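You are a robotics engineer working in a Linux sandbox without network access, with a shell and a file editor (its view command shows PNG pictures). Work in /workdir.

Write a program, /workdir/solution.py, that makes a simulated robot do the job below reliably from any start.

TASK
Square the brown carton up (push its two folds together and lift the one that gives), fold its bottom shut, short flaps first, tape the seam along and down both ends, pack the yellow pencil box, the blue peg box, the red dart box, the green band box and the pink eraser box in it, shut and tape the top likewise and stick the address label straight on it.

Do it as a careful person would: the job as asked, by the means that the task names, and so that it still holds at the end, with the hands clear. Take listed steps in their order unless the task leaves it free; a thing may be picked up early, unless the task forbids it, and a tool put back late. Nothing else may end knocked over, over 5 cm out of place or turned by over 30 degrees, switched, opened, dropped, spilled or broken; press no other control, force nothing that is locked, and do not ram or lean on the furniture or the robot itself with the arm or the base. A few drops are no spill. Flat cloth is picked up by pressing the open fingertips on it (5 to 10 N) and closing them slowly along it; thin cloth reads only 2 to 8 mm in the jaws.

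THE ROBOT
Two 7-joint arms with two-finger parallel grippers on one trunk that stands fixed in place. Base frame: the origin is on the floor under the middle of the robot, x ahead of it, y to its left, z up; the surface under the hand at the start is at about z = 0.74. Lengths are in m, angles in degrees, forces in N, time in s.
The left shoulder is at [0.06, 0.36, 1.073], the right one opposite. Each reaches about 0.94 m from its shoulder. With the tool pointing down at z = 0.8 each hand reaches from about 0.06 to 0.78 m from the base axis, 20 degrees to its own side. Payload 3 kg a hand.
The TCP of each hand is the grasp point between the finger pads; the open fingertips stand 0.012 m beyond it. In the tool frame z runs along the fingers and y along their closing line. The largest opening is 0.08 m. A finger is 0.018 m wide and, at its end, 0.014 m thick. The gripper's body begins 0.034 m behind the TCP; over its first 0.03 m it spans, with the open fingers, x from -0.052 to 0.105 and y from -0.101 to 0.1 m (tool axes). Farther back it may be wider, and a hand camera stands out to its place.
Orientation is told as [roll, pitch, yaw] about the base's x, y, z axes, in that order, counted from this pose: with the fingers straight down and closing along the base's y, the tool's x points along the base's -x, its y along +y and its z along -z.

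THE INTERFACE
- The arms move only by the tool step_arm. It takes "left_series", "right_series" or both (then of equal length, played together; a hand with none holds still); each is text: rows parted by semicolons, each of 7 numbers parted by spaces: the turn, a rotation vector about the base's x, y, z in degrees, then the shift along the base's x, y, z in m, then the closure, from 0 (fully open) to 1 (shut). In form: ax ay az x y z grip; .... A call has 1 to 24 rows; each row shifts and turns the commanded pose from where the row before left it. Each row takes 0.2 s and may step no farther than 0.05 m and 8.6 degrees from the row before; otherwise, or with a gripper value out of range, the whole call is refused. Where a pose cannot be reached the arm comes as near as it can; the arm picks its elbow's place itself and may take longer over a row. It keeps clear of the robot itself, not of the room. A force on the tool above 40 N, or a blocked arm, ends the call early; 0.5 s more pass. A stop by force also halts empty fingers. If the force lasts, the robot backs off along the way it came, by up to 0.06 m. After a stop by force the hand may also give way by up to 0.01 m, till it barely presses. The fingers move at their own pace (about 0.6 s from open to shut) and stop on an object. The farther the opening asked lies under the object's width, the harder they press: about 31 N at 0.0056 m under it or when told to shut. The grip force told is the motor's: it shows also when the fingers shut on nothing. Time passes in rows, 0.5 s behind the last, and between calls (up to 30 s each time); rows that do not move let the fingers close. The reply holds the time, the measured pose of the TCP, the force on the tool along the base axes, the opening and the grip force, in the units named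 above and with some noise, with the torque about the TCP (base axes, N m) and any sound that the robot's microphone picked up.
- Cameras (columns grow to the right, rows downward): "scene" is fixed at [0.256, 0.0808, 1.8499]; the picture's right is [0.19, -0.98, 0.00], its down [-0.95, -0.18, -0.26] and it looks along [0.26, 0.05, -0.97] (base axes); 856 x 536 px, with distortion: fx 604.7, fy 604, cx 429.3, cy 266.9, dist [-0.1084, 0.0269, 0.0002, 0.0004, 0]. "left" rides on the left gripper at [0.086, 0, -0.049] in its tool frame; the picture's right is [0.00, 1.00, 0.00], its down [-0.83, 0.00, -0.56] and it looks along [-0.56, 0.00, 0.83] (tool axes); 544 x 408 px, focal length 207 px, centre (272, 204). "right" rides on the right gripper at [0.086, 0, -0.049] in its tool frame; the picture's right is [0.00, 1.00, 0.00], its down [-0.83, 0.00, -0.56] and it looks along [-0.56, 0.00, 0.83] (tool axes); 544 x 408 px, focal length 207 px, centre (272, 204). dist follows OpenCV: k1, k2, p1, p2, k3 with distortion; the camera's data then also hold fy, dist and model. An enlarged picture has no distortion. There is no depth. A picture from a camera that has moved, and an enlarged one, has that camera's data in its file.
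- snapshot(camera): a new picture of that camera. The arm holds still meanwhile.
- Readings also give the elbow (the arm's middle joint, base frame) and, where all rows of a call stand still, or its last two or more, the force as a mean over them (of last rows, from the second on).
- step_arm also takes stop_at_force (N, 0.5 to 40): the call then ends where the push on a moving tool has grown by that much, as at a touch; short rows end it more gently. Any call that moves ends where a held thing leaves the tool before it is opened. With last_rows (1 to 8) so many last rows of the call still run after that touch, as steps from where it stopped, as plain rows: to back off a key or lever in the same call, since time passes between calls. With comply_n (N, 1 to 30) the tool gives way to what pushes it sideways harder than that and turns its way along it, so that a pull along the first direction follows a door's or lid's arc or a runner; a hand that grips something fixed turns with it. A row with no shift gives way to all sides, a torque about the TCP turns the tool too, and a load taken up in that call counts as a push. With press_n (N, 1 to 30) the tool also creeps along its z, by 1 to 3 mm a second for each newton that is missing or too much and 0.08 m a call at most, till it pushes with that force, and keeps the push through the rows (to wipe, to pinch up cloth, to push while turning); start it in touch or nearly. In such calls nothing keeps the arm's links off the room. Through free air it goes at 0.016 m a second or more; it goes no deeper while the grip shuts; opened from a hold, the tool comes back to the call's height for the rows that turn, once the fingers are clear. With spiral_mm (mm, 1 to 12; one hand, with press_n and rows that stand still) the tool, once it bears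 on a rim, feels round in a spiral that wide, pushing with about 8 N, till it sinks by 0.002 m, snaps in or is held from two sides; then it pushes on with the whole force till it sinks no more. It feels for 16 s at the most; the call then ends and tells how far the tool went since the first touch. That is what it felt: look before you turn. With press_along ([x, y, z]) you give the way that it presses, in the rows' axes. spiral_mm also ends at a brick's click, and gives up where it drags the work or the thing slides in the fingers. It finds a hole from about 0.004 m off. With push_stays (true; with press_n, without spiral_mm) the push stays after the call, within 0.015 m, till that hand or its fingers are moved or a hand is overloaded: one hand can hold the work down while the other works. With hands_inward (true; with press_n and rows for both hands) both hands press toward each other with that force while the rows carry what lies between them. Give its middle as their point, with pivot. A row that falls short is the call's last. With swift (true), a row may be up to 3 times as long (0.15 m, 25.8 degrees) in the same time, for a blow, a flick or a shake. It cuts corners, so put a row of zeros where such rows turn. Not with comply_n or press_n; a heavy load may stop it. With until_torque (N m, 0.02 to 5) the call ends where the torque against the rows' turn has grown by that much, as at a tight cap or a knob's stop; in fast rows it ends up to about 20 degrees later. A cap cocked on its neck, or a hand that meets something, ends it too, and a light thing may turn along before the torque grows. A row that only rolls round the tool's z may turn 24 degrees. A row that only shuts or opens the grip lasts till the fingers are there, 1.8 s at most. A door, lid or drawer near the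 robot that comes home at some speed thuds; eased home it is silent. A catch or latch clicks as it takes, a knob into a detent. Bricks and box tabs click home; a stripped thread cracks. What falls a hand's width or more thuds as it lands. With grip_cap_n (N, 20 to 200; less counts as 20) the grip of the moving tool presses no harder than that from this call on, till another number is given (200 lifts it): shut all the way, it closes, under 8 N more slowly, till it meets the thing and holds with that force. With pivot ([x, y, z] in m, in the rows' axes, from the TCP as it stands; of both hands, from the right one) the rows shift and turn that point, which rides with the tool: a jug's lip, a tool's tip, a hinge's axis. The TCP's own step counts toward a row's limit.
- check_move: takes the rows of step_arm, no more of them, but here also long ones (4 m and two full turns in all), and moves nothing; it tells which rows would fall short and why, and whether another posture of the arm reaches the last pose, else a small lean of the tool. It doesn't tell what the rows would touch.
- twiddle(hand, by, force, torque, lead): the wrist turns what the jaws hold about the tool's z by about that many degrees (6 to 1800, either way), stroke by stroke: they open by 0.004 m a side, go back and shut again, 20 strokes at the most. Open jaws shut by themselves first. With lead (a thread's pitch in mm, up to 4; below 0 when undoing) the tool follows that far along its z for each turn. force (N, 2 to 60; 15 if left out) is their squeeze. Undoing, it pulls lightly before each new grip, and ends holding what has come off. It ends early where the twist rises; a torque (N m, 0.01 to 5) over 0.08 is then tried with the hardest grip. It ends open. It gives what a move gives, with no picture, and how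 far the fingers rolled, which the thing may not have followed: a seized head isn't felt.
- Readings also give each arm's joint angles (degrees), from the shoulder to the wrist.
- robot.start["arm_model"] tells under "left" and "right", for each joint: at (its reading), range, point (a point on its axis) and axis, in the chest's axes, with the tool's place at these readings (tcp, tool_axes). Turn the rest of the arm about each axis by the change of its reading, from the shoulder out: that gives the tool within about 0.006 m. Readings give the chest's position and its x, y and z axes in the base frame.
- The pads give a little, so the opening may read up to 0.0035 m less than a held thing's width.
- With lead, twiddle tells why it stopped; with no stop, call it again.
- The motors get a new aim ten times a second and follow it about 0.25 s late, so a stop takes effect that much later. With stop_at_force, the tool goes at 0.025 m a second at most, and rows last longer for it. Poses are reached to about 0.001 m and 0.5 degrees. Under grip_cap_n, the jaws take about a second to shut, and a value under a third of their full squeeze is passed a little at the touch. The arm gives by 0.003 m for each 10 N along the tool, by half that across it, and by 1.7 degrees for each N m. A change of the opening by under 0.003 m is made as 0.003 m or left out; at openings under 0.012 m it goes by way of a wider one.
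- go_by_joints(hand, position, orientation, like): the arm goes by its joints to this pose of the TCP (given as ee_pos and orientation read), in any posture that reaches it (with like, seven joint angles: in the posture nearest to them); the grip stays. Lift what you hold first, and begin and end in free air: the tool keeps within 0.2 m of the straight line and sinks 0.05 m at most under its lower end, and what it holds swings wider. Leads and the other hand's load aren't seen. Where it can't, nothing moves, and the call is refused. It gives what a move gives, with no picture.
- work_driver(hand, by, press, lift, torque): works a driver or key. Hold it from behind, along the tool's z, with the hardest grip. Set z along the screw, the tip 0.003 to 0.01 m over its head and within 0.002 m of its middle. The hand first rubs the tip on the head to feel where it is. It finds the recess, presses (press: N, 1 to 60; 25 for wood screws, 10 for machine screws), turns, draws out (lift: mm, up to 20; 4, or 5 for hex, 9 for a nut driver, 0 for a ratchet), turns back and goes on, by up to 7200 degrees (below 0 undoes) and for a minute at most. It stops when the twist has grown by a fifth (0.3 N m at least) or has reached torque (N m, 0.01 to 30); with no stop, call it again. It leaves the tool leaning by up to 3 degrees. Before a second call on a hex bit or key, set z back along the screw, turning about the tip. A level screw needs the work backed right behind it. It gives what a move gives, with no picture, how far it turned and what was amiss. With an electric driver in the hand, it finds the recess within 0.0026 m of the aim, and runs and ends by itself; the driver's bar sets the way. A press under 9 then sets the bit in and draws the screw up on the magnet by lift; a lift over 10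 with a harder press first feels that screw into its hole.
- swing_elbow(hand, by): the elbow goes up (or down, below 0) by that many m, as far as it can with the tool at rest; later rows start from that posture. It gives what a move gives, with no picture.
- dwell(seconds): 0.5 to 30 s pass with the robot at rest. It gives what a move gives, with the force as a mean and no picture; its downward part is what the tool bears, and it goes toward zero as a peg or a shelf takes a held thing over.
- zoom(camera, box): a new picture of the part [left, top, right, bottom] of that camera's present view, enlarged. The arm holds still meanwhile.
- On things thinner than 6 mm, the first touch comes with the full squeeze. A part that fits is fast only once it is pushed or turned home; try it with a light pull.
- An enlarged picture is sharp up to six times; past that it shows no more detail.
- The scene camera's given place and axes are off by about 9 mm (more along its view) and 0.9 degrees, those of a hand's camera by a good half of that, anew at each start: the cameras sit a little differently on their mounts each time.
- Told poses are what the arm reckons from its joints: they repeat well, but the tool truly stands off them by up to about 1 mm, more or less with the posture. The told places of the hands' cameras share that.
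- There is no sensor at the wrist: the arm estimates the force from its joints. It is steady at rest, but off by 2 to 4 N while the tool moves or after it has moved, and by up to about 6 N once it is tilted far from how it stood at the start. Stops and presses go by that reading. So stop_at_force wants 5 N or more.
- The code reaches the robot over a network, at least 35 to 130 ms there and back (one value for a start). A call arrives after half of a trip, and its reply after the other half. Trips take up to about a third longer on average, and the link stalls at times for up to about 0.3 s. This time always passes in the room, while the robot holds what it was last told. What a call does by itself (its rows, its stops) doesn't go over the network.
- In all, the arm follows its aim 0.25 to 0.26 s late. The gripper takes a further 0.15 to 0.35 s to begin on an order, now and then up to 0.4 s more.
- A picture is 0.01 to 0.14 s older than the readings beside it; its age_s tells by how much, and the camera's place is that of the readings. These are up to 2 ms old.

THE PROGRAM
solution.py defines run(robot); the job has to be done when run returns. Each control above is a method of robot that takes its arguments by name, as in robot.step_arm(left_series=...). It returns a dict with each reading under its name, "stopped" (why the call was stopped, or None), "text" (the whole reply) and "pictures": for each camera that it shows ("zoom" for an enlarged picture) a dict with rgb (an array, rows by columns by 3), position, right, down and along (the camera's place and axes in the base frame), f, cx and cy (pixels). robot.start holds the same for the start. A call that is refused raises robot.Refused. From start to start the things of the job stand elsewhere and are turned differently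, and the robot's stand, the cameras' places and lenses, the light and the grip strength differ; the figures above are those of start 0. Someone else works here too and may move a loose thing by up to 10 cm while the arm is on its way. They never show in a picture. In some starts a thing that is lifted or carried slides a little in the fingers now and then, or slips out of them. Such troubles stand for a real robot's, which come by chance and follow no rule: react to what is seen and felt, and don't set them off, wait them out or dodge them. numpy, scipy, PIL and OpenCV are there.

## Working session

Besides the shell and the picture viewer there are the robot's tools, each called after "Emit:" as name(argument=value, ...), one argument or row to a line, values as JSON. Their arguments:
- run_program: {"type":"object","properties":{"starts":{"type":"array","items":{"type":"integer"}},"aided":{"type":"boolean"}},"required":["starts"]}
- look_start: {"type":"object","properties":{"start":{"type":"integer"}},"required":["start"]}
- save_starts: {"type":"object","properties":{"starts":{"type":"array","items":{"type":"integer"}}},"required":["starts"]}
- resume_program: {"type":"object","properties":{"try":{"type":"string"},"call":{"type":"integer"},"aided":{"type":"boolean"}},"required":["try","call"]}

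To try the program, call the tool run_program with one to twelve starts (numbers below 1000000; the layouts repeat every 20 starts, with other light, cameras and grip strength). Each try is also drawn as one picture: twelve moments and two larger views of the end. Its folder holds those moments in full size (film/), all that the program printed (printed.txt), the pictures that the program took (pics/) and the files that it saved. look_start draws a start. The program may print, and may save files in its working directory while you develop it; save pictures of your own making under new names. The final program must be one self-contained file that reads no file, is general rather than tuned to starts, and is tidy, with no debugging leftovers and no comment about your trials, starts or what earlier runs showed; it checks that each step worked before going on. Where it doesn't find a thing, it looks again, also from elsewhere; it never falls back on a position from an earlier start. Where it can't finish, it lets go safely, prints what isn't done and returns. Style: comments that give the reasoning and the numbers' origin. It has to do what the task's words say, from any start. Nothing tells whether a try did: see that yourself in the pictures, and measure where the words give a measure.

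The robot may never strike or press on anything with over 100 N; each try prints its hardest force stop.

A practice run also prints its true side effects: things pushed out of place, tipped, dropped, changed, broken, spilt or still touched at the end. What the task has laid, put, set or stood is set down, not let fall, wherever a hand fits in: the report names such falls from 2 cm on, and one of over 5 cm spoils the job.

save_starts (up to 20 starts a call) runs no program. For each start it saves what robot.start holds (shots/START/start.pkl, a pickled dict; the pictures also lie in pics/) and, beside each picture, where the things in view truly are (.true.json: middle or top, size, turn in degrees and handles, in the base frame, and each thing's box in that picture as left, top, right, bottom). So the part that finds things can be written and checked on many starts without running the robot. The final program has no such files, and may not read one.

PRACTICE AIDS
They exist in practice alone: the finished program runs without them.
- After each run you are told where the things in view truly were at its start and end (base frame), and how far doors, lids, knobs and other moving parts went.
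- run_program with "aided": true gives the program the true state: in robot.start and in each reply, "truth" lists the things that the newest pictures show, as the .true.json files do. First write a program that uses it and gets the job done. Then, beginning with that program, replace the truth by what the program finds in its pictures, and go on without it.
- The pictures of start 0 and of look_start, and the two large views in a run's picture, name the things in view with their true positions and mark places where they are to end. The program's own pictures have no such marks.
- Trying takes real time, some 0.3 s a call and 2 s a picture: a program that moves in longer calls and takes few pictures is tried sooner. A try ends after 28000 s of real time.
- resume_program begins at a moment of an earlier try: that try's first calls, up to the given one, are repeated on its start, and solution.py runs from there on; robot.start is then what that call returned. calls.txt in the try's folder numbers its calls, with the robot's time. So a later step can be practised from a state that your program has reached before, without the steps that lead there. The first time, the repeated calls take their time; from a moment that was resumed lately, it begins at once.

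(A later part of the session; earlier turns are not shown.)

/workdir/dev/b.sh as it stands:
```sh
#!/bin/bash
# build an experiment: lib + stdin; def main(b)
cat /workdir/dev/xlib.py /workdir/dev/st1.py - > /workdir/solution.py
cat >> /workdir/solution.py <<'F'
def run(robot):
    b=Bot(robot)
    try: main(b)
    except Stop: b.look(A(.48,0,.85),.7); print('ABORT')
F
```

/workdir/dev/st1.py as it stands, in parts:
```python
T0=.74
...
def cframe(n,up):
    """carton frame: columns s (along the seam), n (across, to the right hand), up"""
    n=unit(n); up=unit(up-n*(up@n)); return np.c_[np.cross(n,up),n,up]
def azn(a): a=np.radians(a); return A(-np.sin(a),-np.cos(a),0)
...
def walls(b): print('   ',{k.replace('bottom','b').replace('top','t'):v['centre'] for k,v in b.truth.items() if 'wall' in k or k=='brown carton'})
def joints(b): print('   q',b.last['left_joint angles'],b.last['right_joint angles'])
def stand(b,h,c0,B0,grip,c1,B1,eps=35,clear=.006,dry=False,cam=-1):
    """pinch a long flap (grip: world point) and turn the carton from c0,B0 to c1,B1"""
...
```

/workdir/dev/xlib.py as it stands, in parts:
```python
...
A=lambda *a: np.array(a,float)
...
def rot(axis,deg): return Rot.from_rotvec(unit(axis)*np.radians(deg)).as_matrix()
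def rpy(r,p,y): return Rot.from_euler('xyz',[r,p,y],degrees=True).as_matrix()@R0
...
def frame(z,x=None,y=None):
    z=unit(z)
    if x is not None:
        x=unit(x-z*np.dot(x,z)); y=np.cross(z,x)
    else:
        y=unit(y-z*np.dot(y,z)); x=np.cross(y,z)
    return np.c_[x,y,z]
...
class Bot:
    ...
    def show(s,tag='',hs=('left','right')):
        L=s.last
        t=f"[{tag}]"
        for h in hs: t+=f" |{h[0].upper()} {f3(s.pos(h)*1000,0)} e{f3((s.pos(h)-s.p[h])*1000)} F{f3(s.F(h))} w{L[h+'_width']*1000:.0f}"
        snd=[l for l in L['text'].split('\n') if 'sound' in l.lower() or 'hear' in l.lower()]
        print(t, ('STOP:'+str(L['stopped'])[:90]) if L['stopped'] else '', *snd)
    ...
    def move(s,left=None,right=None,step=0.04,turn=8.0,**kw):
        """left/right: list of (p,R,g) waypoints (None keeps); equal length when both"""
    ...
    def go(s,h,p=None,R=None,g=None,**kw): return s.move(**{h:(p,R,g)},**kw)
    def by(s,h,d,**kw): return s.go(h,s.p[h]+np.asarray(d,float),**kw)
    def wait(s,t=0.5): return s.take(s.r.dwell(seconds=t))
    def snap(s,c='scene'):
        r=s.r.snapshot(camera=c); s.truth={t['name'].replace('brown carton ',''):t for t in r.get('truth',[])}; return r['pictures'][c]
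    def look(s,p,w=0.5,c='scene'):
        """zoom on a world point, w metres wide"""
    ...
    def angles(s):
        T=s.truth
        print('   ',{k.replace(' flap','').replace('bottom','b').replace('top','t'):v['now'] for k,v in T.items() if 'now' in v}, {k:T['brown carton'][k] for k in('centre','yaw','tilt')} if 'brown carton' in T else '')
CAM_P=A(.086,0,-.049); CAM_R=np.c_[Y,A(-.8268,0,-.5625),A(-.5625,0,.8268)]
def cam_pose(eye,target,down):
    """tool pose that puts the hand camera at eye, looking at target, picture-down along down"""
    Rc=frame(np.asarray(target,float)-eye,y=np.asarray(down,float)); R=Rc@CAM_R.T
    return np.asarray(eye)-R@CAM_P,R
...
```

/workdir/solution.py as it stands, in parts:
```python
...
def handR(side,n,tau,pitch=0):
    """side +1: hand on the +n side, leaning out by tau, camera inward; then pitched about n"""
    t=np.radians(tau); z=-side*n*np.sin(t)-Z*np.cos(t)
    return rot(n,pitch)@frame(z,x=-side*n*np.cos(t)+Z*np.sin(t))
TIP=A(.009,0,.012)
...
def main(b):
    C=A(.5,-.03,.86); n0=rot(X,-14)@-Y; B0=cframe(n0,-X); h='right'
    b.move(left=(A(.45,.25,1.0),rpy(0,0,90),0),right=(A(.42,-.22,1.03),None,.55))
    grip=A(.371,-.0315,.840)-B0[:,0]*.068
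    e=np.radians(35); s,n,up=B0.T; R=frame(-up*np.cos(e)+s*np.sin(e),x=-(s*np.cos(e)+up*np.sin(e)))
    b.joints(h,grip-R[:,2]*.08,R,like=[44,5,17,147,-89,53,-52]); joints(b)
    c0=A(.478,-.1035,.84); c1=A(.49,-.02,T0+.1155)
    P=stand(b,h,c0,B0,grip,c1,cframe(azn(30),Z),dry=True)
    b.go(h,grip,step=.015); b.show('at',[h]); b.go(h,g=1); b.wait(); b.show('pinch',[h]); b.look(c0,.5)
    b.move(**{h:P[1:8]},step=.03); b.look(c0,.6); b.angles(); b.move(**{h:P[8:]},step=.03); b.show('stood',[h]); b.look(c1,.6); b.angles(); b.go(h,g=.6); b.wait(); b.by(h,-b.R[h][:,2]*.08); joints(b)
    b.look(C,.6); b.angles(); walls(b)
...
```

View /workdir/pics/m.png

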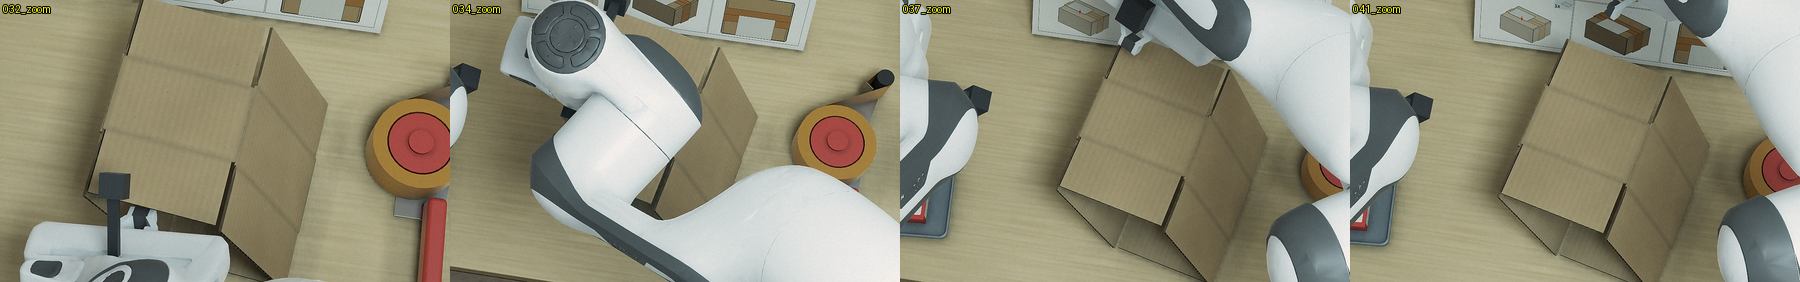

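```bash
cd /workdir; sed -i 's/B0\[:,0\]\*.068/B0[:,0]*.045/; s/like=\[44,5,17,147,-89,53,-52\]); joints(b)/like=[44,5,17,147,-89,53,-52]); b.snap(h); b.angles()/; s/b.show(.at.,\[h\]); b.go(h,g=1); b.wait(); b.show(.pinch.,\[h\]); b.look(c0,.5)/b.snap(h); b.go(h,g=1); b.wait(); b.show("pinch",[h])/' solution.py; tail -16 solution.py | head -12
```

```text
    b.move(**{h:P[1:8]},step=.03); b.look(c0,.6); b.angles(); b.move(**{h:P[8:]},step=.03); b.show('stood',[h]); b.look(c1,.6); b.angles(); b.go(h,g=.6); b.wait(); b.by(h,Z*.06)
def main(b):
    C=A(.5,-.03,.86); n0=rot(X,-14)@-Y; B0=cframe(n0,-X); h='right'
    b.move(left=(A(.45,.25,1.0),rpy(0,0,90),0),right=(A(.42,-.22,1.03),None,.55))
    grip=A(.371,-.0315,.840)-B0[:,0]*.045
    e=np.radians(35); s,n,up=B0.T; R=frame(-up*np.cos(e)+s*np.sin(e),x=-(s*np.cos(e)+up*np.sin(e)))
    b.joints(h,grip-R[:,2]*.08,R,like=[44,5,17,147,-89,53,-52]); b.snap(h); b.angles()
    c0=A(.478,-.1035,.84); c1=A(.49,-.02,T0+.1155)
    P=stand(b,h,c0,B0,grip,c1,cframe(azn(30),Z),dry=True)
    b.go(h,grip,step=.015); b.snap(h); b.go(h,g=1); b.wait(); b.show("pinch",[h])
    b.move(**{h:P[1:8]},step=.03); b.look(c0,.6); b.angles(); b.move(**{h:P[8:]},step=.03); b.show('stood',[h]); b.look(c1,.6); b.angles(); b.go(h,g=.6); b.wait(); b.by(h,-b.R[h][:,2]*.08); joints(b)
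    b.look(C,.6); b.angles(); walls(b)
```

Emit:
resume_program(
  try="018_start8",
  call=19,
  aided=true,
)

```text
start 8: the program ran to its end; ended at 41 s after 16 calls; force stops 0; side effects: none; picture: runs/023_start8/film.png
truly, at the start (base frame, m): brown carton middle [0.478, 0.02, 0.742], turned -90.0 degrees; yellow pencil box middle [0.41, 0.441, 0.754], turned 4.0 degrees; brown carton inside top [0.438, 0.02, 0.813], turned -90.0 degrees; blue peg box middle [0.413, 0.356, 0.76], turned 4.0 degrees; red dart box middle [0.422, 0.272, 0.755], turned 4.0 degrees; green band box middle [0.521, 0.415, 0.761], turned 4.0 degrees; pink eraser box middle [0.528, 0.315, 0.757], turned 4.0 degrees; address label middle [0.522, -0.485, 0.815], turned -90.0 degrees; brown carton back top flap middle [0.559, -0.12, 0.751], turned to 0.0 degrees (shut 90.0, open 0.0); brown carton front top flap middle [0.559, 0.02, 0.742], turned to 0.0 degrees (shut 90.0, open 0.0); brown carton left top flap middle [0.555, 0.05, 0.748], turned to 0.0 degrees (shut 90.0, open 0.0); brown carton back wall middle [0.478, -0.12, 0.751], turned to 178.0 degrees (shut 90.0, open 0.0); brown carton left wall middle [0.478, 0.05, 0.748], turned to 2.0 degrees (shut 90.0, open 0.0); carton leaflet middle [0.788, -0.055, 0.873], turned -90.0 degrees; brown carton back bottom flap middle [0.397, -0.12, 0.751], turned to 0.0 degrees (shut 90.0, open 0.0); brown carton front bottom flap middle [0.397, 0.02, 0.742], turned to 0.0 degrees (shut 90.0, open 0.0)
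truly, at the end (base frame, m): brown carton middle [0.523, 0.006, 0.82], turned -106.0 degrees; yellow pencil box middle [0.41, 0.441, 0.754], turned 4.0 degrees; brown carton inside top [0.47, -0.036, 0.865], turned -106.0 degrees; blue peg box middle [0.413, 0.356, 0.76], turned 4.0 degrees; red dart box middle [0.422, 0.272, 0.755], turned 4.0 degrees; green band box middle [0.521, 0.415, 0.761], turned 4.0 degrees; pink eraser box middle [0.528, 0.315, 0.757], turned 4.0 degrees; brown carton left top flap middle [0.595, -0.024, 0.901], turned to 0.0 degrees (shut 90.0, open 0.0); brown carton left wall middle [0.521, -0.002, 0.901], turned to 51.0 degrees (shut 90.0, open 0.0); brown carton front top flap middle [0.602, -0.017, 0.82], turned to 0.1 degrees (shut 90.0, open 0.0); brown carton left bottom flap middle [0.447, 0.019, 0.901], turned to 0.0 degrees (shut 90.0, open 0.0); brown carton back top flap middle [0.561, -0.154, 0.823], turned to 0.0 degrees (shut 90.0, open 0.0); carton leaflet middle [0.788, -0.055, 0.873], turned -90.0 degrees; brown carton back wall middle [0.483, -0.131, 0.823], turned to 129.0 degrees (shut 90.0, open 0.0); brown carton front bottom flap middle [0.445, 0.029, 0.82], turned to 0.1 degrees (shut 90.0, open 0.0); grey stock tray middle [0.463, 0.36, 0.746], turned 4.0 degrees
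truly, parts that move: brown carton back top flap turns from 90 (shut) to 0 (open) degrees: 0 at the start, 0 to 0 on the way, 0 at the end; brown carton front top flap turns from 90 (shut) to 0 (open) degrees: 0 at the start, 0 to 0.1 on the way, 0.1 at the end; brown carton left top flap turns from 90 (shut) to 0 (open) degrees: 0 at the start, 0 to 0 on the way, 0 at the end; brown carton back wall turns from 90 (shut) to 0 (open) degrees: 178 at the start, 104 to 178 on the way, 129 at the end; brown carton left wall turns from 90 (shut) to 0 (open) degrees: 2 at the start, 2 to 76 on the way, 51 at the end; brown carton back bottom flap turns from 90 (shut) to 0 (open) degrees: 0 at the start, 0 to 0.2 on the way, 0.2 at the end; brown carton front bottom flap turns from 90 (shut) to 0 (open) degrees: 0 at the start, 0 to 0.1 on the way, 0.1 at the end; brown carton left bottom flap turns from 90 (shut) to 0 (open) degrees: 0 at the start, 0 to 0 on the way, 0 at the end
    {'left b': 0.0, 'back b': 0.2, 'front b': 0.1, 'left wall': 61.0, 'back wall': 119.0, 'right b': 0.0, 'right wall': 61.0, 'left t': 0.0, 'back t': 0.0} {'centre': [0.501, 0.001, 0.83], 'yaw': -116.0, 'tilt': 61}
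[pinch] |R (371,-21,884) e(-0.1,-0.1,-0.2) F(-2.5,0.7,-0.7) w0 
    {'left b': 0.0, 'left wall': 51.0, 'left t': 0.0, 'front b': 0.1, 'back b': 0.2, 'back wall': 129.0, 'front t': 0.1, 'back t': 0.0, 'right b': 0.0} {'centre': [0.523, 0.006, 0.82], 'yaw': -106.0, 'tilt': 51}
[stood] |R (579,9,962) e(0.2,-0.6,0.0) F(-0.4,2.0,0.2) w0 
    {'left t': 0.0, 'left wall': 51.0, 'left b': 0.0, 'front t': 0.1, 'front b': 0.1, 'back t': 0.0, 'back wall': 129.0, 'back b': 0.2, 'right t': 0.1} {'centre': [0.523, 0.006, 0.82], 'yaw': -106.0, 'tilt': 51}
   q [-19.0, -23.0, 35.0, 150.0, 17.0, 50.3, 92.8] [12.8, 36.1, 14.7, 74.9, 20.2, 90.6, -127.2]
    {'left t': 0.0, 'left wall': 51.0, 'front t': 0.1, 'left b': 0.0, 'back t': 0.0, 'back wall': 129.0, 'front b': 0.1, 'back b': 0.2} {'centre': [0.523, 0.006, 0.82], 'yaw': -106.0, 'tilt': 51}
    {'brown carton': [0.523, 0.006, 0.82], 'left wall': [0.521, -0.002, 0.901], 'back wall': [0.483, -0.131, 0.823]}
```

```bash
cd /workdir; python3 dev/mont.py last 3 500 -5:
```

```text
/workdir/runs/023_start8 5 (1500, 750)
```

View /workdir/pics/m.png

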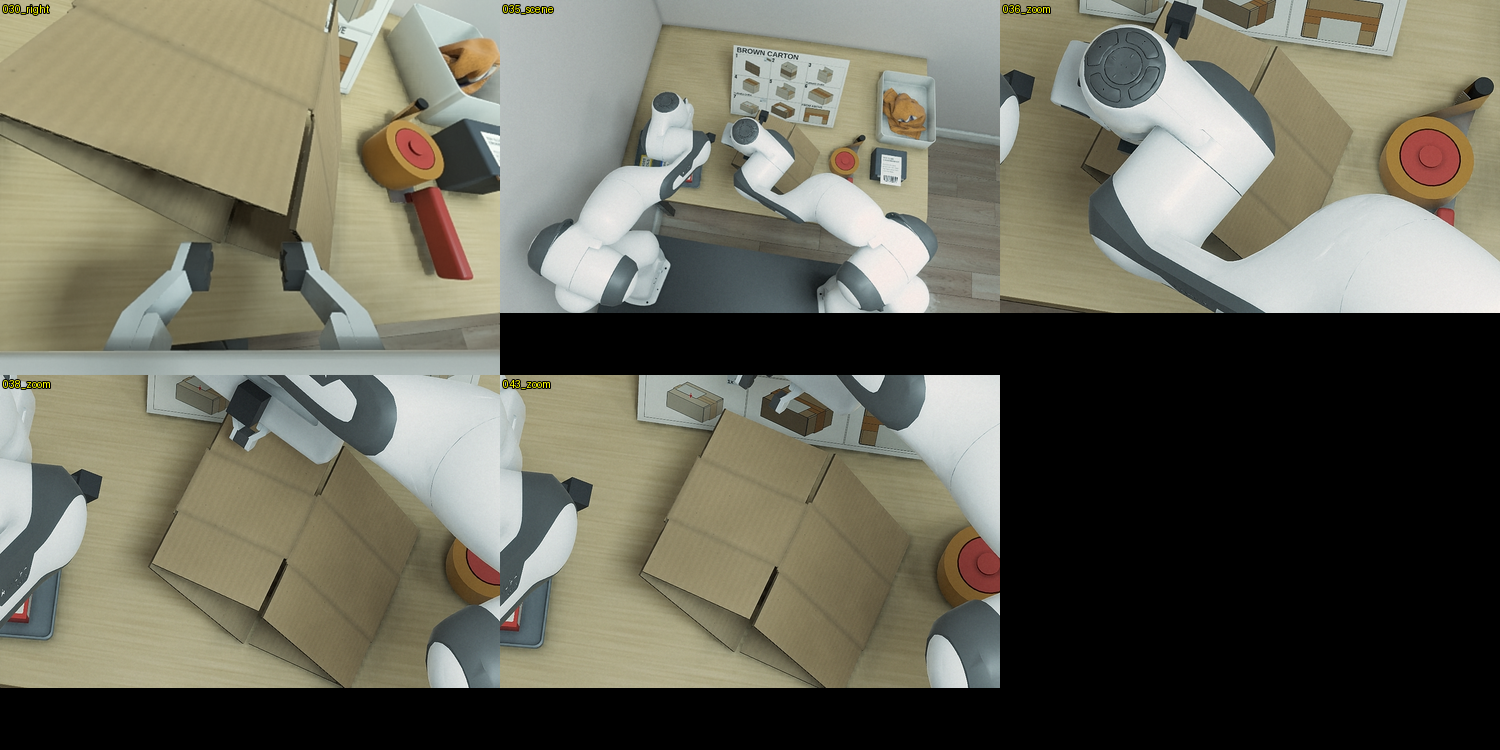

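```bash
cd /workdir; cat >> dev/st1.py <<'E'
def transit(b,h,p,R,like=None,g=None,zs=1.12):
    if b.p[h][2]<zs-.01: b.go(h,A(*b.p[h][:2],zs),g=g,step=.05)
    q=A(p[0],p[1],max(zs,p[2]))
    if like is not None: b.joints(h,q,R,like)
    else: b.go(h,q,R,step=.05)
    b.go(h,p,R,g,step=.05)
E
dev/b.sh <<'E'
def main(b):
    C=A(.5,-.03,.86); n0=rot(X,-14)@-Y; B0=cframe(n0,-X); h='right'
    b.move(left=(A(.45,.25,1.0),rpy(0,0,90),0),right=(A(.47,-.25,.9),None,.55))
    grip=A(.371,-.0315,.840)-B0[:,0]*.045
    e=np.radians(35); s,n,up=B0.T; R=frame(-up*np.cos(e)+s*np.sin(e),x=-(s*np.cos(e)+up*np.sin(e)))
    transit(b,h,grip-R[:,2]*.08,R,like=[44,5,17,147,-89,53,-52]); b.snap(h); b.angles()
    c0=A(.478,-.1035,.84); c1=A(.49,-.02,T0+.1155)
    P=stand(b,h,c0,B0,grip,c1,cframe(azn(30),Z),dry=True)
    b.go(h,grip,step=.015); b.snap(h); b.go(h,g=1); b.wait(); b.show("pinch",[h])
    b.move(**{h:P[1:8]},step=.03); b.look(c0,.6); b.angles(); b.move(**{h:P[8:]},step=.03); b.show('stood',[h]); b.look(c1,.6); b.angles(); b.go(h,g=.6); b.wait(); b.by(h,-b.R[h][:,2]*.08); joints(b)
    b.look(C,.6); b.angles(); walls(b)
E
```

```text
(no output)
```

Emit:
resume_program(
  try="018_start8",
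  call=19,
  aided=true,
)

```text
start 8: the program ran to its end; ended at 44 s after 18 calls; force stops 0; side effects: none; picture: runs/024_start8/film.png
truly, at the start (base frame, m): brown carton middle [0.478, 0.02, 0.742], turned -90.0 degrees; yellow pencil box middle [0.41, 0.441, 0.754], turned 4.0 degrees; brown carton inside top [0.438, 0.02, 0.813], turned -90.0 degrees; blue peg box middle [0.413, 0.356, 0.76], turned 4.0 degrees; red dart box middle [0.422, 0.272, 0.755], turned 4.0 degrees; green band box middle [0.521, 0.415, 0.761], turned 4.0 degrees; pink eraser box middle [0.528, 0.315, 0.757], turned 4.0 degrees; address label middle [0.522, -0.485, 0.815], turned -90.0 degrees; brown carton back top flap middle [0.559, -0.12, 0.751], turned to 0.0 degrees (shut 90.0, open 0.0); brown carton front top flap middle [0.559, 0.02, 0.742], turned to 0.0 degrees (shut 90.0, open 0.0); brown carton left top flap middle [0.555, 0.05, 0.748], turned to 0.0 degrees (shut 90.0, open 0.0); brown carton back wall middle [0.478, -0.12, 0.751], turned to 178.0 degrees (shut 90.0, open 0.0); brown carton left wall middle [0.478, 0.05, 0.748], turned to 2.0 degrees (shut 90.0, open 0.0); carton leaflet middle [0.788, -0.055, 0.873], turned -90.0 degrees; brown carton back bottom flap middle [0.397, -0.12, 0.751], turned to 0.0 degrees (shut 90.0, open 0.0); brown carton front bottom flap middle [0.397, 0.02, 0.742], turned to 0.0 degrees (shut 90.0, open 0.0)
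truly, at the end (base frame, m): brown carton middle [0.54, 0.03, 0.856], turned 150.0 degrees; yellow pencil box middle [0.41, 0.441, 0.754], turned 4.0 degrees; brown carton inside top [0.504, -0.032, 0.896], turned 150.0 degrees; blue peg box middle [0.413, 0.356, 0.76], turned 4.0 degrees; red dart box middle [0.422, 0.272, 0.755], turned 4.0 degrees; green band box middle [0.521, 0.415, 0.761], turned 4.0 degrees; pink eraser box middle [0.528, 0.315, 0.757], turned 4.0 degrees; address label middle [0.522, -0.485, 0.815], turned -90.0 degrees; brown carton left bottom flap middle [0.583, -0.077, 0.934], turned to 0.0 degrees (shut 90.0, open 0.0); brown carton front bottom flap middle [0.54, 0.03, 0.938], turned to -0.1 degrees (shut 90.0, open 0.0); brown carton left wall middle [0.583, -0.077, 0.856], turned to 80.8 degrees (shut 90.0, open 0.0); brown carton back bottom flap middle [0.45, -0.081, 0.938], turned to 0.0 degrees (shut 90.0, open 0.0); brown carton right bottom flap middle [0.407, 0.026, 0.934], turned to 0.0 degrees (shut 90.0, open 0.0); brown carton back wall middle [0.45, -0.081, 0.856], turned to 99.2 degrees (shut 90.0, open 0.0); brown carton left top flap middle [0.583, -0.077, 0.779], turned to 0.0 degrees (shut 90.0, open 0.0); carton leaflet middle [0.788, -0.055, 0.873], turned -90.0 degrees
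truly, parts that move: brown carton back top flap turns from 90 (shut) to 0 (open) degrees: 0 at the start, 0 to 0 on the way, 0 at the end; brown carton front top flap turns from 90 (shut) to 0 (open) degrees: 0 at the start, 0 to 0.3 on the way, 0.3 at the end; brown carton left top flap turns from 90 (shut) to 0 (open) degrees: 0 at the start, 0 to 0 on the way, 0 at the end; brown carton back wall turns from 90 (shut) to 0 (open) degrees: 178 at the start, 99.2 to 178 on the way, 99.2 at the end; brown carton left wall turns from 90 (shut) to 0 (open) degrees: 2 at the start, 2 to 80.8 on the way, 80.8 at the end; brown carton back bottom flap turns from 90 (shut) to 0 (open) degrees: 0 at the start, 0 to 0 on the way, 0 at the end; brown carton front bottom flap turns from 90 (shut) to 0 (open) degrees: 0 at the start, -0.1 to 0.2 on the way, -0.1 at the end; brown carton left bottom flap turns from 90 (shut) to 0 (open) degrees: 0 at the start, 0 to 0 on the way, 0 at the end
    {'left b': 0.0, 'front b': 0.1, 'left wall': 76.0, 'back b': 0.0, 'right b': -0.0, 'back wall': 104.0, 'left t': 0.0, 'front t': 0.1, 'right wall': 76.0} {'centre': [0.479, -0.032, 0.84], 'yaw': -90.0, 'tilt': 76}
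[pinch] |R (371,-21,884) e(0.0,-0.5,0.3) F(-1.5,0.0,-0.3) w3 
    {'front b': 0.2, 'left b': 0.0, 'left wall': 76.3, 'back b': 0.0, 'right b': 0.0, 'back wall': 103.7, 'front t': 0.1, 'left t': 0.0, 'right wall': 76.3, 'back t': 0.0} {'centre': [0.509, 0.002, 0.912], 'yaw': 170.0, 'tilt': 89}
[stood] |R (579,9,965) e(0.4,-0.3,2.7) F(1.7,3.1,2.5) w3 
    {'front b': 0.0, 'left b': 0.0, 'left wall': 80.8, 'back b': 0.0, 'right b': 0.0, 'back wall': 99.2, 'front t': 0.3, 'right wall': 80.8, 'left t': 0.0, 'back t': 0.0} {'centre': [0.54, 0.031, 0.856], 'yaw': 150.0, 'tilt': 90}
   q [-18.8, -23.0, 34.8, 150.0, 17.2, 50.3, 92.6] [23.0, 35.4, 0.4, 74.3, 26.9, 92.6, -130.6]
    {'left b': 0.0, 'front b': -0.1, 'left wall': 80.8, 'back b': 0.0, 'right b': 0.0, 'back wall': 99.2, 'left t': 0.0, 'front t': 0.3, 'right wall': 80.8} {'centre': [0.54, 0.03, 0.856], 'yaw': 150.0, 'tilt': 90}
    {'brown carton': [0.54, 0.03, 0.856], 'left wall': [0.583, -0.077, 0.856], 'back wall': [0.45, -0.081, 0.856], 'right wall': [0.407, 0.026, 0.856]}
```

```bash
cd /workdir; python3 dev/mont.py last 3 500 -6:
```

```text
/workdir/runs/024_start8 6 (1500, 750)
```

View /workdir/pics/m.png

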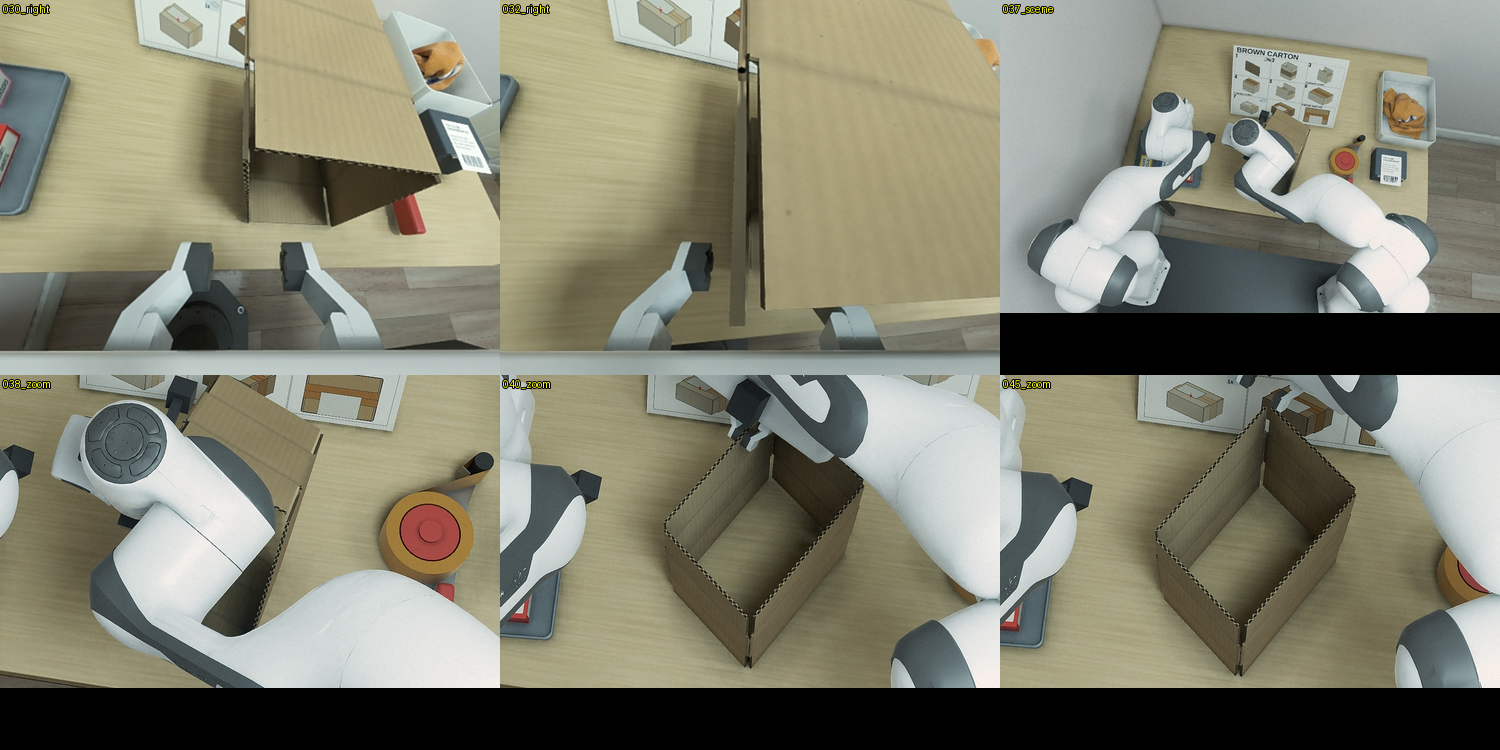

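```bash
cd /workdir
tail -2 runs/024_start8/calls.txt; cat >> dev/st1.py <<'E'
def foldpt(H,inn,phi,r,t=.0035,half=.014):
    """TCP of a closed vertical hand whose tip corner touches the flap's outer face at radius r"""
    a=np.radians(phi); p=H+r*(np.sin(a)*inn+np.cos(a)*Z)+t*(-np.cos(a)*inn+np.sin(a)*Z)
    return p+inn*half*np.clip((phi-90)/10,-1,1)+Z*.012
E
dev/b.sh <<'E'
def main(b):
    c=A(.495,-.0255,.8975); n=azn(30); s=np.cross(n,Z); h='right'
    b.move(left=cam_pose(A(.40,.22,1.08),c,Z))
    R=frame(-Z,x=n); H=A(.583,-.077,.8975)+s*.002+n*.015
    transit(b,h,foldpt(H,s,0,.058)-s*.015+Z*.03,R,g=1,like=[20,20,0,110,0,70,-40]); joints(b)
    b.go(h,foldpt(H,s,0,.058)-s*.01)
    cur=0
    for phi in(30,60,90,115,135):
        b.move(**{h:[(foldpt(H,s,a,.058-.022*a/135),R) for a in np.linspace(cur,phi,5)[1:]]},step=.012); cur=phi
        b.show(phi,[h]); b.look(c,.36,'left'); b.angles()
    b.by(h,Z*.12); b.look(c,.36,'left'); b.angles(); b.wait(10); b.look(c,.36); b.angles(); walls(b)
E
```

```text
36 44.0 s step_arm
37 44.1 s zoom
```

Emit:
resume_program(
  try="024_start8",
  call=37,
  aided=true,
)

```text
start 8: the program ran to its end; ended at 60 s after 14 calls; force stops 1, the hardest at 40 N; side effects: kit carton left bottom is still touched; picture: runs/025_start8/film.png
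truly, at the start (base frame, m): brown carton middle [0.478, 0.02, 0.742], turned -90.0 degrees; yellow pencil box middle [0.41, 0.441, 0.754], turned 4.0 degrees; brown carton inside top [0.438, 0.02, 0.813], turned -90.0 degrees; blue peg box middle [0.413, 0.356, 0.76], turned 4.0 degrees; red dart box middle [0.422, 0.272, 0.755], turned 4.0 degrees; green band box middle [0.521, 0.415, 0.761], turned 4.0 degrees; pink eraser box middle [0.528, 0.315, 0.757], turned 4.0 degrees; address label middle [0.522, -0.485, 0.815], turned -90.0 degrees; brown carton back top flap middle [0.559, -0.12, 0.751], turned to 0.0 degrees (shut 90.0, open 0.0); brown carton front top flap middle [0.559, 0.02, 0.742], turned to 0.0 degrees (shut 90.0, open 0.0); brown carton left top flap middle [0.555, 0.05, 0.748], turned to 0.0 degrees (shut 90.0, open 0.0); brown carton back wall middle [0.478, -0.12, 0.751], turned to 178.0 degrees (shut 90.0, open 0.0); brown carton left wall middle [0.478, 0.05, 0.748], turned to 2.0 degrees (shut 90.0, open 0.0); carton leaflet middle [0.788, -0.055, 0.873], turned -90.0 degrees; brown carton back bottom flap middle [0.397, -0.12, 0.751], turned to 0.0 degrees (shut 90.0, open 0.0); brown carton front bottom flap middle [0.397, 0.02, 0.742], turned to 0.0 degrees (shut 90.0, open 0.0)
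truly, at the end (base frame, m): brown carton middle [0.489, 0.067, 0.857], turned 151.0 degrees; yellow pencil box middle [0.41, 0.441, 0.754], turned 4.0 degrees; brown carton inside top [0.454, 0.005, 0.896], turned 151.0 degrees; blue peg box middle [0.413, 0.356, 0.76], turned 4.0 degrees; address label middle [0.522, -0.485, 0.815], turned -90.0 degrees; brown carton left bottom flap middle [0.527, -0.035, 0.933], turned to 12.5 degrees (shut 90.0, open 0.0); brown carton left wall middle [0.533, -0.04, 0.856], turned to 81.4 degrees (shut 90.0, open 0.0); brown carton back bottom flap middle [0.401, -0.047, 0.938], turned to 0.0 degrees (shut 90.0, open 0.0); brown carton front bottom flap middle [0.489, 0.068, 0.938], turned to -1.5 degrees (shut 90.0, open 0.0); brown carton left top flap middle [0.533, -0.04, 0.779], turned to 0.0 degrees (shut 90.0, open 0.0); brown carton back wall middle [0.401, -0.047, 0.857], turned to 98.6 degrees (shut 90.0, open 0.0); brown carton right bottom flap middle [0.356, 0.06, 0.934], turned to 0.0 degrees (shut 90.0, open 0.0); brown carton back top flap middle [0.401, -0.046, 0.775], turned to 0.5 degrees (shut 90.0, open 0.0); brown carton front top flap middle [0.488, 0.067, 0.775], turned to 0.6 degrees (shut 90.0, open 0.0); brown carton right wall middle [0.356, 0.06, 0.857], turned to 81.4 degrees (shut 90.0, open 0.0); carton leaflet middle [0.788, -0.055, 0.873], turned -90.0 degrees
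truly, parts that move: brown carton back top flap turns from 90 (shut) to 0 (open) degrees: 0 at the start, -1.2 to 0.5 on the way, 0.5 at the end; brown carton front top flap turns from 90 (shut) to 0 (open) degrees: 0 at the start, 0 to 1.7 on the way, 0.6 at the end; brown carton left top flap turns from 90 (shut) to 0 (open) degrees: 0 at the start, 0 to 0 on the way, 0 at the end; brown carton back wall turns from 90 (shut) to 0 (open) degrees: 178 at the start, 98.6 to 178 on the way, 98.6 at the end; brown carton left wall turns from 90 (shut) to 0 (open) degrees: 2 at the start, 2 to 81.4 on the way, 81.4 at the end; brown carton back bottom flap turns from 90 (shut) to 0 (open) degrees: 0 at the start, 0 to 0 on the way, 0 at the end; brown carton front bottom flap turns from 90 (shut) to 0 (open) degrees: 0 at the start, -1.5 to 0.2 on the way, -1.5 at the end; brown carton left bottom flap turns from 90 (shut) to 0 (open) degrees: 0 at the start, 0 to 18.4 on the way, 12.5 at the end
   q [28.7, -25.3, -0.2, 150.5, 20.7, 40.1, -54.8] [17.7, 13.1, 7.8, 112.8, -1.8, 54.4, -33.5]
[30] |R (565,-84,957) e(-0.7,-0.1,0.2) F(-0.2,3.0,1.9) w0 
    {'left b': 2.0, 'left wall': 80.6, 'front b': -0.1, 'back b': 0.0, 'right b': 0.0, 'back wall': 99.4, 'left t': 0.0, 'front t': 0.3, 'back t': 0.1, 'right wall': 80.6} {'centre': [0.517, 0.046, 0.856], 'yaw': 150.0, 'tilt': 90}
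[60] |R (551,-76,937) e(-0.0,0.3,0.4) F(1.6,1.6,2.3) w0 
    {'left b': 1.6, 'left wall': 80.3, 'back b': 0.0, 'front b': -0.1, 'left t': 0.0, 'back wall': 99.7, 'right b': 0.0, 'back t': -0.2, 'front t': 0.7, 'right wall': 80.3} {'centre': [0.499, 0.059, 0.856], 'yaw': 150.0, 'tilt': 90}
[90] |R (539,-64,931) e(3.0,3.2,18.4) F(-1.6,2.1,36.8) w0 
    {'left b': 18.4, 'left wall': 80.2, 'back b': 0.0, 'front b': -0.4, 'back wall': 99.8, 'left t': 0.0, 'right b': 0.0, 'front t': 1.7, 'back t': -1.2, 'right wall': 80.2} {'centre': [0.5, 0.06, 0.857], 'yaw': 150.0, 'tilt': 90}
[stop] |L (436,129,1066) e(0.0,0.0,0.0) F(0.8,-0.3,0.4) w80 |R (537,-62,933) e(0.0,0.0,0.0) F(-1.0,2.4,7.3) w0 STOP:stopped in row 2 (right hand): the force on the tool passed its limit at 40 N (the reading
ABORT
```

```bash
cd /workdir; python3 dev/mont.py last 4 420 -8:
```

```text
/workdir/runs/025_start8 6 (1680, 630)
```

View /workdir/pics/m.png

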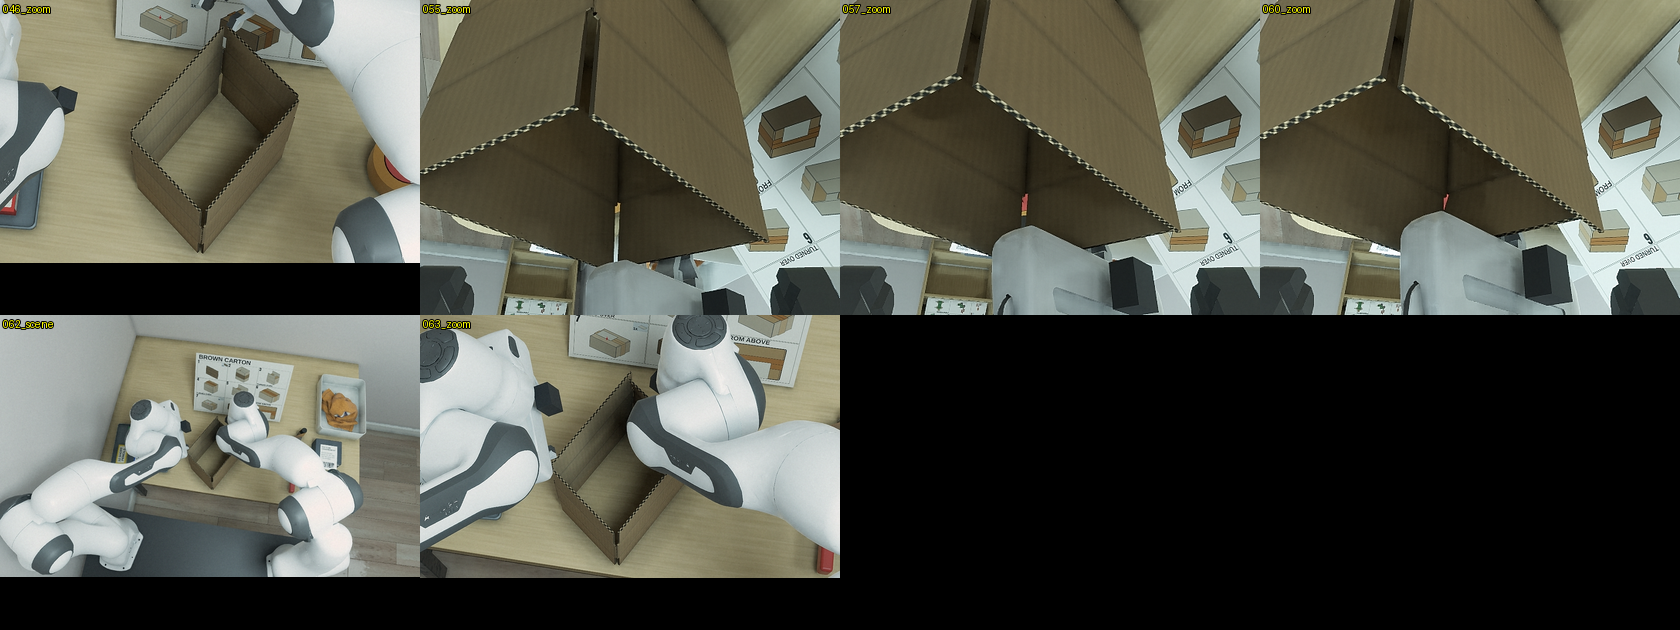

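```bash
cd /workdir; dev/b.sh <<'E'
def main(b):
    c=A(.495,-.0255,.8975); n=azn(30); s=np.cross(n,Z); h='right'
    Rl=handR(1,s,75); pl=A(.407,.026,.885)+s*.003-Rl@TIP
    transit(b,'left',pl+s*.03,Rl,g=.3); b.go('left',pl,step=.01); joints(b)
    R=frame(-Z,x=n); H=A(.583,-.077,.8975)+s*.002+n*.015
    transit(b,h,foldpt(H,s,0,.058)-s*.015+Z*.03,R,g=1,like=[20,20,0,110,0,70,-40]); joints(b)
    b.go(h,foldpt(H,s,0,.058)-s*.01)
    cur=0
    P=lambda a:(foldpt(H,s,a,.058-.022*a/135),R)
    def to(phi):
        nonlocal cur
        b.move(**{h:[P(a) for a in np.linspace(cur,phi,5)[1:]]},step=.012); cur=phi
        b.show(phi); b.look(c,.36); b.angles()
    for phi in(15,30,0,60,0,90,20,115,135): to(phi)
    b.by(h,Z*.12); b.by(h,A(0,-.15,0)); b.look(c,.36); b.angles(); b.wait(10); b.look(c,.36); b.angles(); walls(b)
E
python3 - <<'E'
s=open('/workdir/solution.py').read()
s=s.replace("if 'now' in v}","if 'now' in v and(abs(v['now'])>2.5 and k not in('back wall','right wall'))}")
open('/workdir/solution.py','w').write(s)
s=open('/workdir/dev/xlib.py').read()
s=s.replace("if 'now' in v}","if 'now' in v and(abs(v['now'])>2.5 and k not in('back wall','right wall'))}")
open('/workdir/dev/xlib.py','w').write(s)
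E
```

```text
(no output)
```

Emit:
resume_program(
  try="024_start8",
  call=37,
  aided=true,
)

```text
start 8: the program ran to its end; ended at 89 s after 32 calls; force stops 0; side effects: none; picture: runs/026_start8/film.png
truly, at the start (base frame, m): brown carton middle [0.478, 0.02, 0.742], turned -90.0 degrees; yellow pencil box middle [0.41, 0.441, 0.754], turned 4.0 degrees; brown carton inside top [0.438, 0.02, 0.813], turned -90.0 degrees; blue peg box middle [0.413, 0.356, 0.76], turned 4.0 degrees; red dart box middle [0.422, 0.272, 0.755], turned 4.0 degrees; green band box middle [0.521, 0.415, 0.761], turned 4.0 degrees; pink eraser box middle [0.528, 0.315, 0.757], turned 4.0 degrees; address label middle [0.522, -0.485, 0.815], turned -90.0 degrees; brown carton back top flap middle [0.559, -0.12, 0.751], turned to 0.0 degrees (shut 90.0, open 0.0); brown carton front top flap middle [0.559, 0.02, 0.742], turned to 0.0 degrees (shut 90.0, open 0.0); brown carton left top flap middle [0.555, 0.05, 0.748], turned to 0.0 degrees (shut 90.0, open 0.0); brown carton back wall middle [0.478, -0.12, 0.751], turned to 178.0 degrees (shut 90.0, open 0.0); brown carton left wall middle [0.478, 0.05, 0.748], turned to 2.0 degrees (shut 90.0, open 0.0); carton leaflet middle [0.788, -0.055, 0.873], turned -90.0 degrees; brown carton back bottom flap middle [0.397, -0.12, 0.751], turned to 0.0 degrees (shut 90.0, open 0.0); brown carton front bottom flap middle [0.397, 0.02, 0.742], turned to 0.0 degrees (shut 90.0, open 0.0)
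truly, at the end (base frame, m): brown carton middle [0.527, 0.039, 0.856], turned 152.0 degrees; yellow pencil box middle [0.41, 0.441, 0.754], turned 4.0 degrees; brown carton inside top [0.494, -0.025, 0.896], turned 152.0 degrees; blue peg box middle [0.413, 0.356, 0.76], turned 4.0 degrees; red dart box middle [0.422, 0.272, 0.755], turned 4.0 degrees; green band box middle [0.521, 0.415, 0.761], turned 4.0 degrees; pink eraser box middle [0.528, 0.315, 0.757], turned 4.0 degrees; address label middle [0.522, -0.485, 0.815], turned -90.0 degrees; brown carton right bottom flap middle [0.402, 0.023, 0.934], turned to 1.1 degrees (shut 90.0, open 0.0); brown carton right wall middle [0.401, 0.024, 0.856], turned to 87.2 degrees (shut 90.0, open 0.0); brown carton back bottom flap middle [0.455, -0.085, 0.938], turned to 0.7 degrees (shut 90.0, open 0.0); brown carton front bottom flap middle [0.528, 0.039, 0.938], turned to -1.3 degrees (shut 90.0, open 0.0); brown carton back wall middle [0.455, -0.086, 0.856], turned to 92.8 degrees (shut 90.0, open 0.0); brown carton left bottom flap middle [0.553, -0.054, 0.91], turned to 70.5 degrees (shut 90.0, open 0.0); brown carton right top flap middle [0.402, 0.023, 0.779], turned to 1.0 degrees (shut 90.0, open 0.0); brown carton left wall middle [0.582, -0.071, 0.856], turned to 87.2 degrees (shut 90.0, open 0.0)
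truly, parts that move: brown carton back top flap turns from 90 (shut) to 0 (open) degrees: 0 at the start, 0 to 0 on the way, 0 at the end; brown carton front top flap turns from 90 (shut) to 0 (open) degrees: 0 at the start, 0 to 0 on the way, 0 at the end; brown carton left top flap turns from 90 (shut) to 0 (open) degrees: 0 at the start, 0 to 0 on the way, 0 at the end; brown carton back wall turns from 90 (shut) to 0 (open) degrees: 178 at the start, 91.4 to 178 on the way, 92.8 at the end; brown carton left wall turns from 90 (shut) to 0 (open) degrees: 2 at the start, 2 to 88.6 on the way, 87.2 at the end; brown carton back bottom flap turns from 90 (shut) to 0 (open) degrees: 0 at the start, 0 to 0.7 on the way, 0.7 at the end; brown carton front bottom flap turns from 90 (shut) to 0 (open) degrees: 0 at the start, -1.3 to 0 on the way, -1.3 at the end; brown carton left bottom flap turns from 90 (shut) to 0 (open) degrees: 0 at the start, 0 to 138.2 on the way, 70.5 at the end
] [23.0, 35.3, 0.5, 74.4, 27.0, 92.6, -130.6]
   q [-20.2, -95.7, 104.3, 155.1, 164.1, 29.7, 117.2] [17.8, 12.9, 7.8, 113.2, -2.3, 53.8, -33.4]
[15] |L (392,34,978) e(-0.0,-0.6,98.4) F(2.4,0.2,-0.4) w56 |R (578,-91,965) e(1.1,-0.6,0.8) F(1.2,-0.1,3.3) w0 
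    {'left b': 7.2, 'right b': 4.0, 'left wall': 83.1} {'centre': [0.534, 0.035, 0.856], 'yaw': 150.0, 'tilt': 90}
[30] |L (392,34,978) e(-0.2,-0.5,98.3) F(1.9,0.3,-0.5) w56 |R (566,-85,960) e(1.0,-0.7,2.4) F(3.3,-1.1,3.3) w0 
    {'left b': 14.6, 'right b': 6.5, 'left wall': 87.7} {'centre': [0.524, 0.042, 0.856], 'yaw': 150.0, 'tilt': 90}
[0] |L (392,34,978) e(0.1,-0.6,98.5) F(2.8,0.0,0.5) w56 |R (589,-98,967) e(-0.3,-0.3,-0.1) F(-1.4,0.3,0.8) w0 
    {'right b': 3.1, 'left wall': 88.6} {'centre': [0.526, 0.041, 0.856], 'yaw': 150.0, 'tilt': 90}
[60] |L (392,34,978) e(-0.1,-0.5,98.5) F(2.4,0.1,-0.4) w56 |R (552,-75,941) e(0.5,1.0,4.4) F(1.8,1.3,7.9) w0 
    {'left b': 45.8, 'right b': 6.4, 'left wall': 87.4} {'centre': [0.524, 0.043, 0.857], 'yaw': 151.0, 'tilt': 90}
[0] |L (392,34,978) e(0.1,-0.6,98.4) F(3.0,-0.3,0.4) w56 |R (589,-98,968) e(-0.0,-0.3,0.1) F(-1.8,0.2,-0.5) w0 
    {'left b': 20.1, 'left wall': 88.2} {'centre': [0.527, 0.042, 0.856], 'yaw': 151.0, 'tilt': 90}
[90] |L (392,34,978) e(-0.3,-0.5,98.3) F(2.4,0.1,-0.4) w56 |R (537,-68,915) e(1.0,-0.9,2.0) F(4.3,0.7,4.6) w0 
    {'left b': 86.4, 'right b': 6.9, 'left wall': 88.6} {'centre': [0.521, 0.045, 0.856], 'yaw': 151.0, 'tilt': 90}
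[20] |L (393,34,978) e(0.3,-0.6,98.3) F(3.6,-0.3,0.1) w56 |R (573,-88,963) e(0.6,-0.1,1.0) F(-0.4,2.4,0.1) w0 
    {'left b': 42.7, 'left wall': 86.5} {'centre': [0.528, 0.038, 0.856], 'yaw': 152.0, 'tilt': 90}
[115] |L (392,34,978) e(-0.3,-0.6,98.1) F(1.6,0.8,-0.2) w56 |R (531,-63,901) e(1.5,0.4,5.0) F(1.4,2.8,8.4) w0 
    {'left b': 118.7, 'right b': 10.0, 'left wall': 87.1} {'centre': [0.516, 0.046, 0.856], 'yaw': 152.0, 'tilt': 90}
[135] |L (392,34,978) e(-0.2,-0.5,98.6) F(2.4,0.3,1.4) w56 |R (537,-66,894) e(-0.8,2.0,7.1) F(-2.5,3.3,14.1) w0 
    {'left b': 138.2, 'right b': 7.5, 'left wall': 87.1} {'centre': [0.518, 0.044, 0.858], 'yaw': 152.0, 'tilt': 90}
    {'left b': 70.5, 'left wall': 87.2} {'centre': [0.527, 0.039, 0.856], 'yaw': 152.0, 'tilt': 90}
    {'left b': 70.5, 'left wall': 87.2} {'centre': [0.527, 0.039, 0.856], 'yaw': 152.0, 'tilt': 90}
    {'brown carton': [0.527, 0.039, 0.856], 'right wall': [0.401, 0.024, 0.856], 'back wall': [0.455, -0.086, 0.856], 'left wall': [0.582, -0.071, 0.856]}
```

```bash
cd /workdir; python3 dev/mont.py last 4 420 -8:
```

```text
/workdir/runs/026_start8 8 (1680, 526)
```

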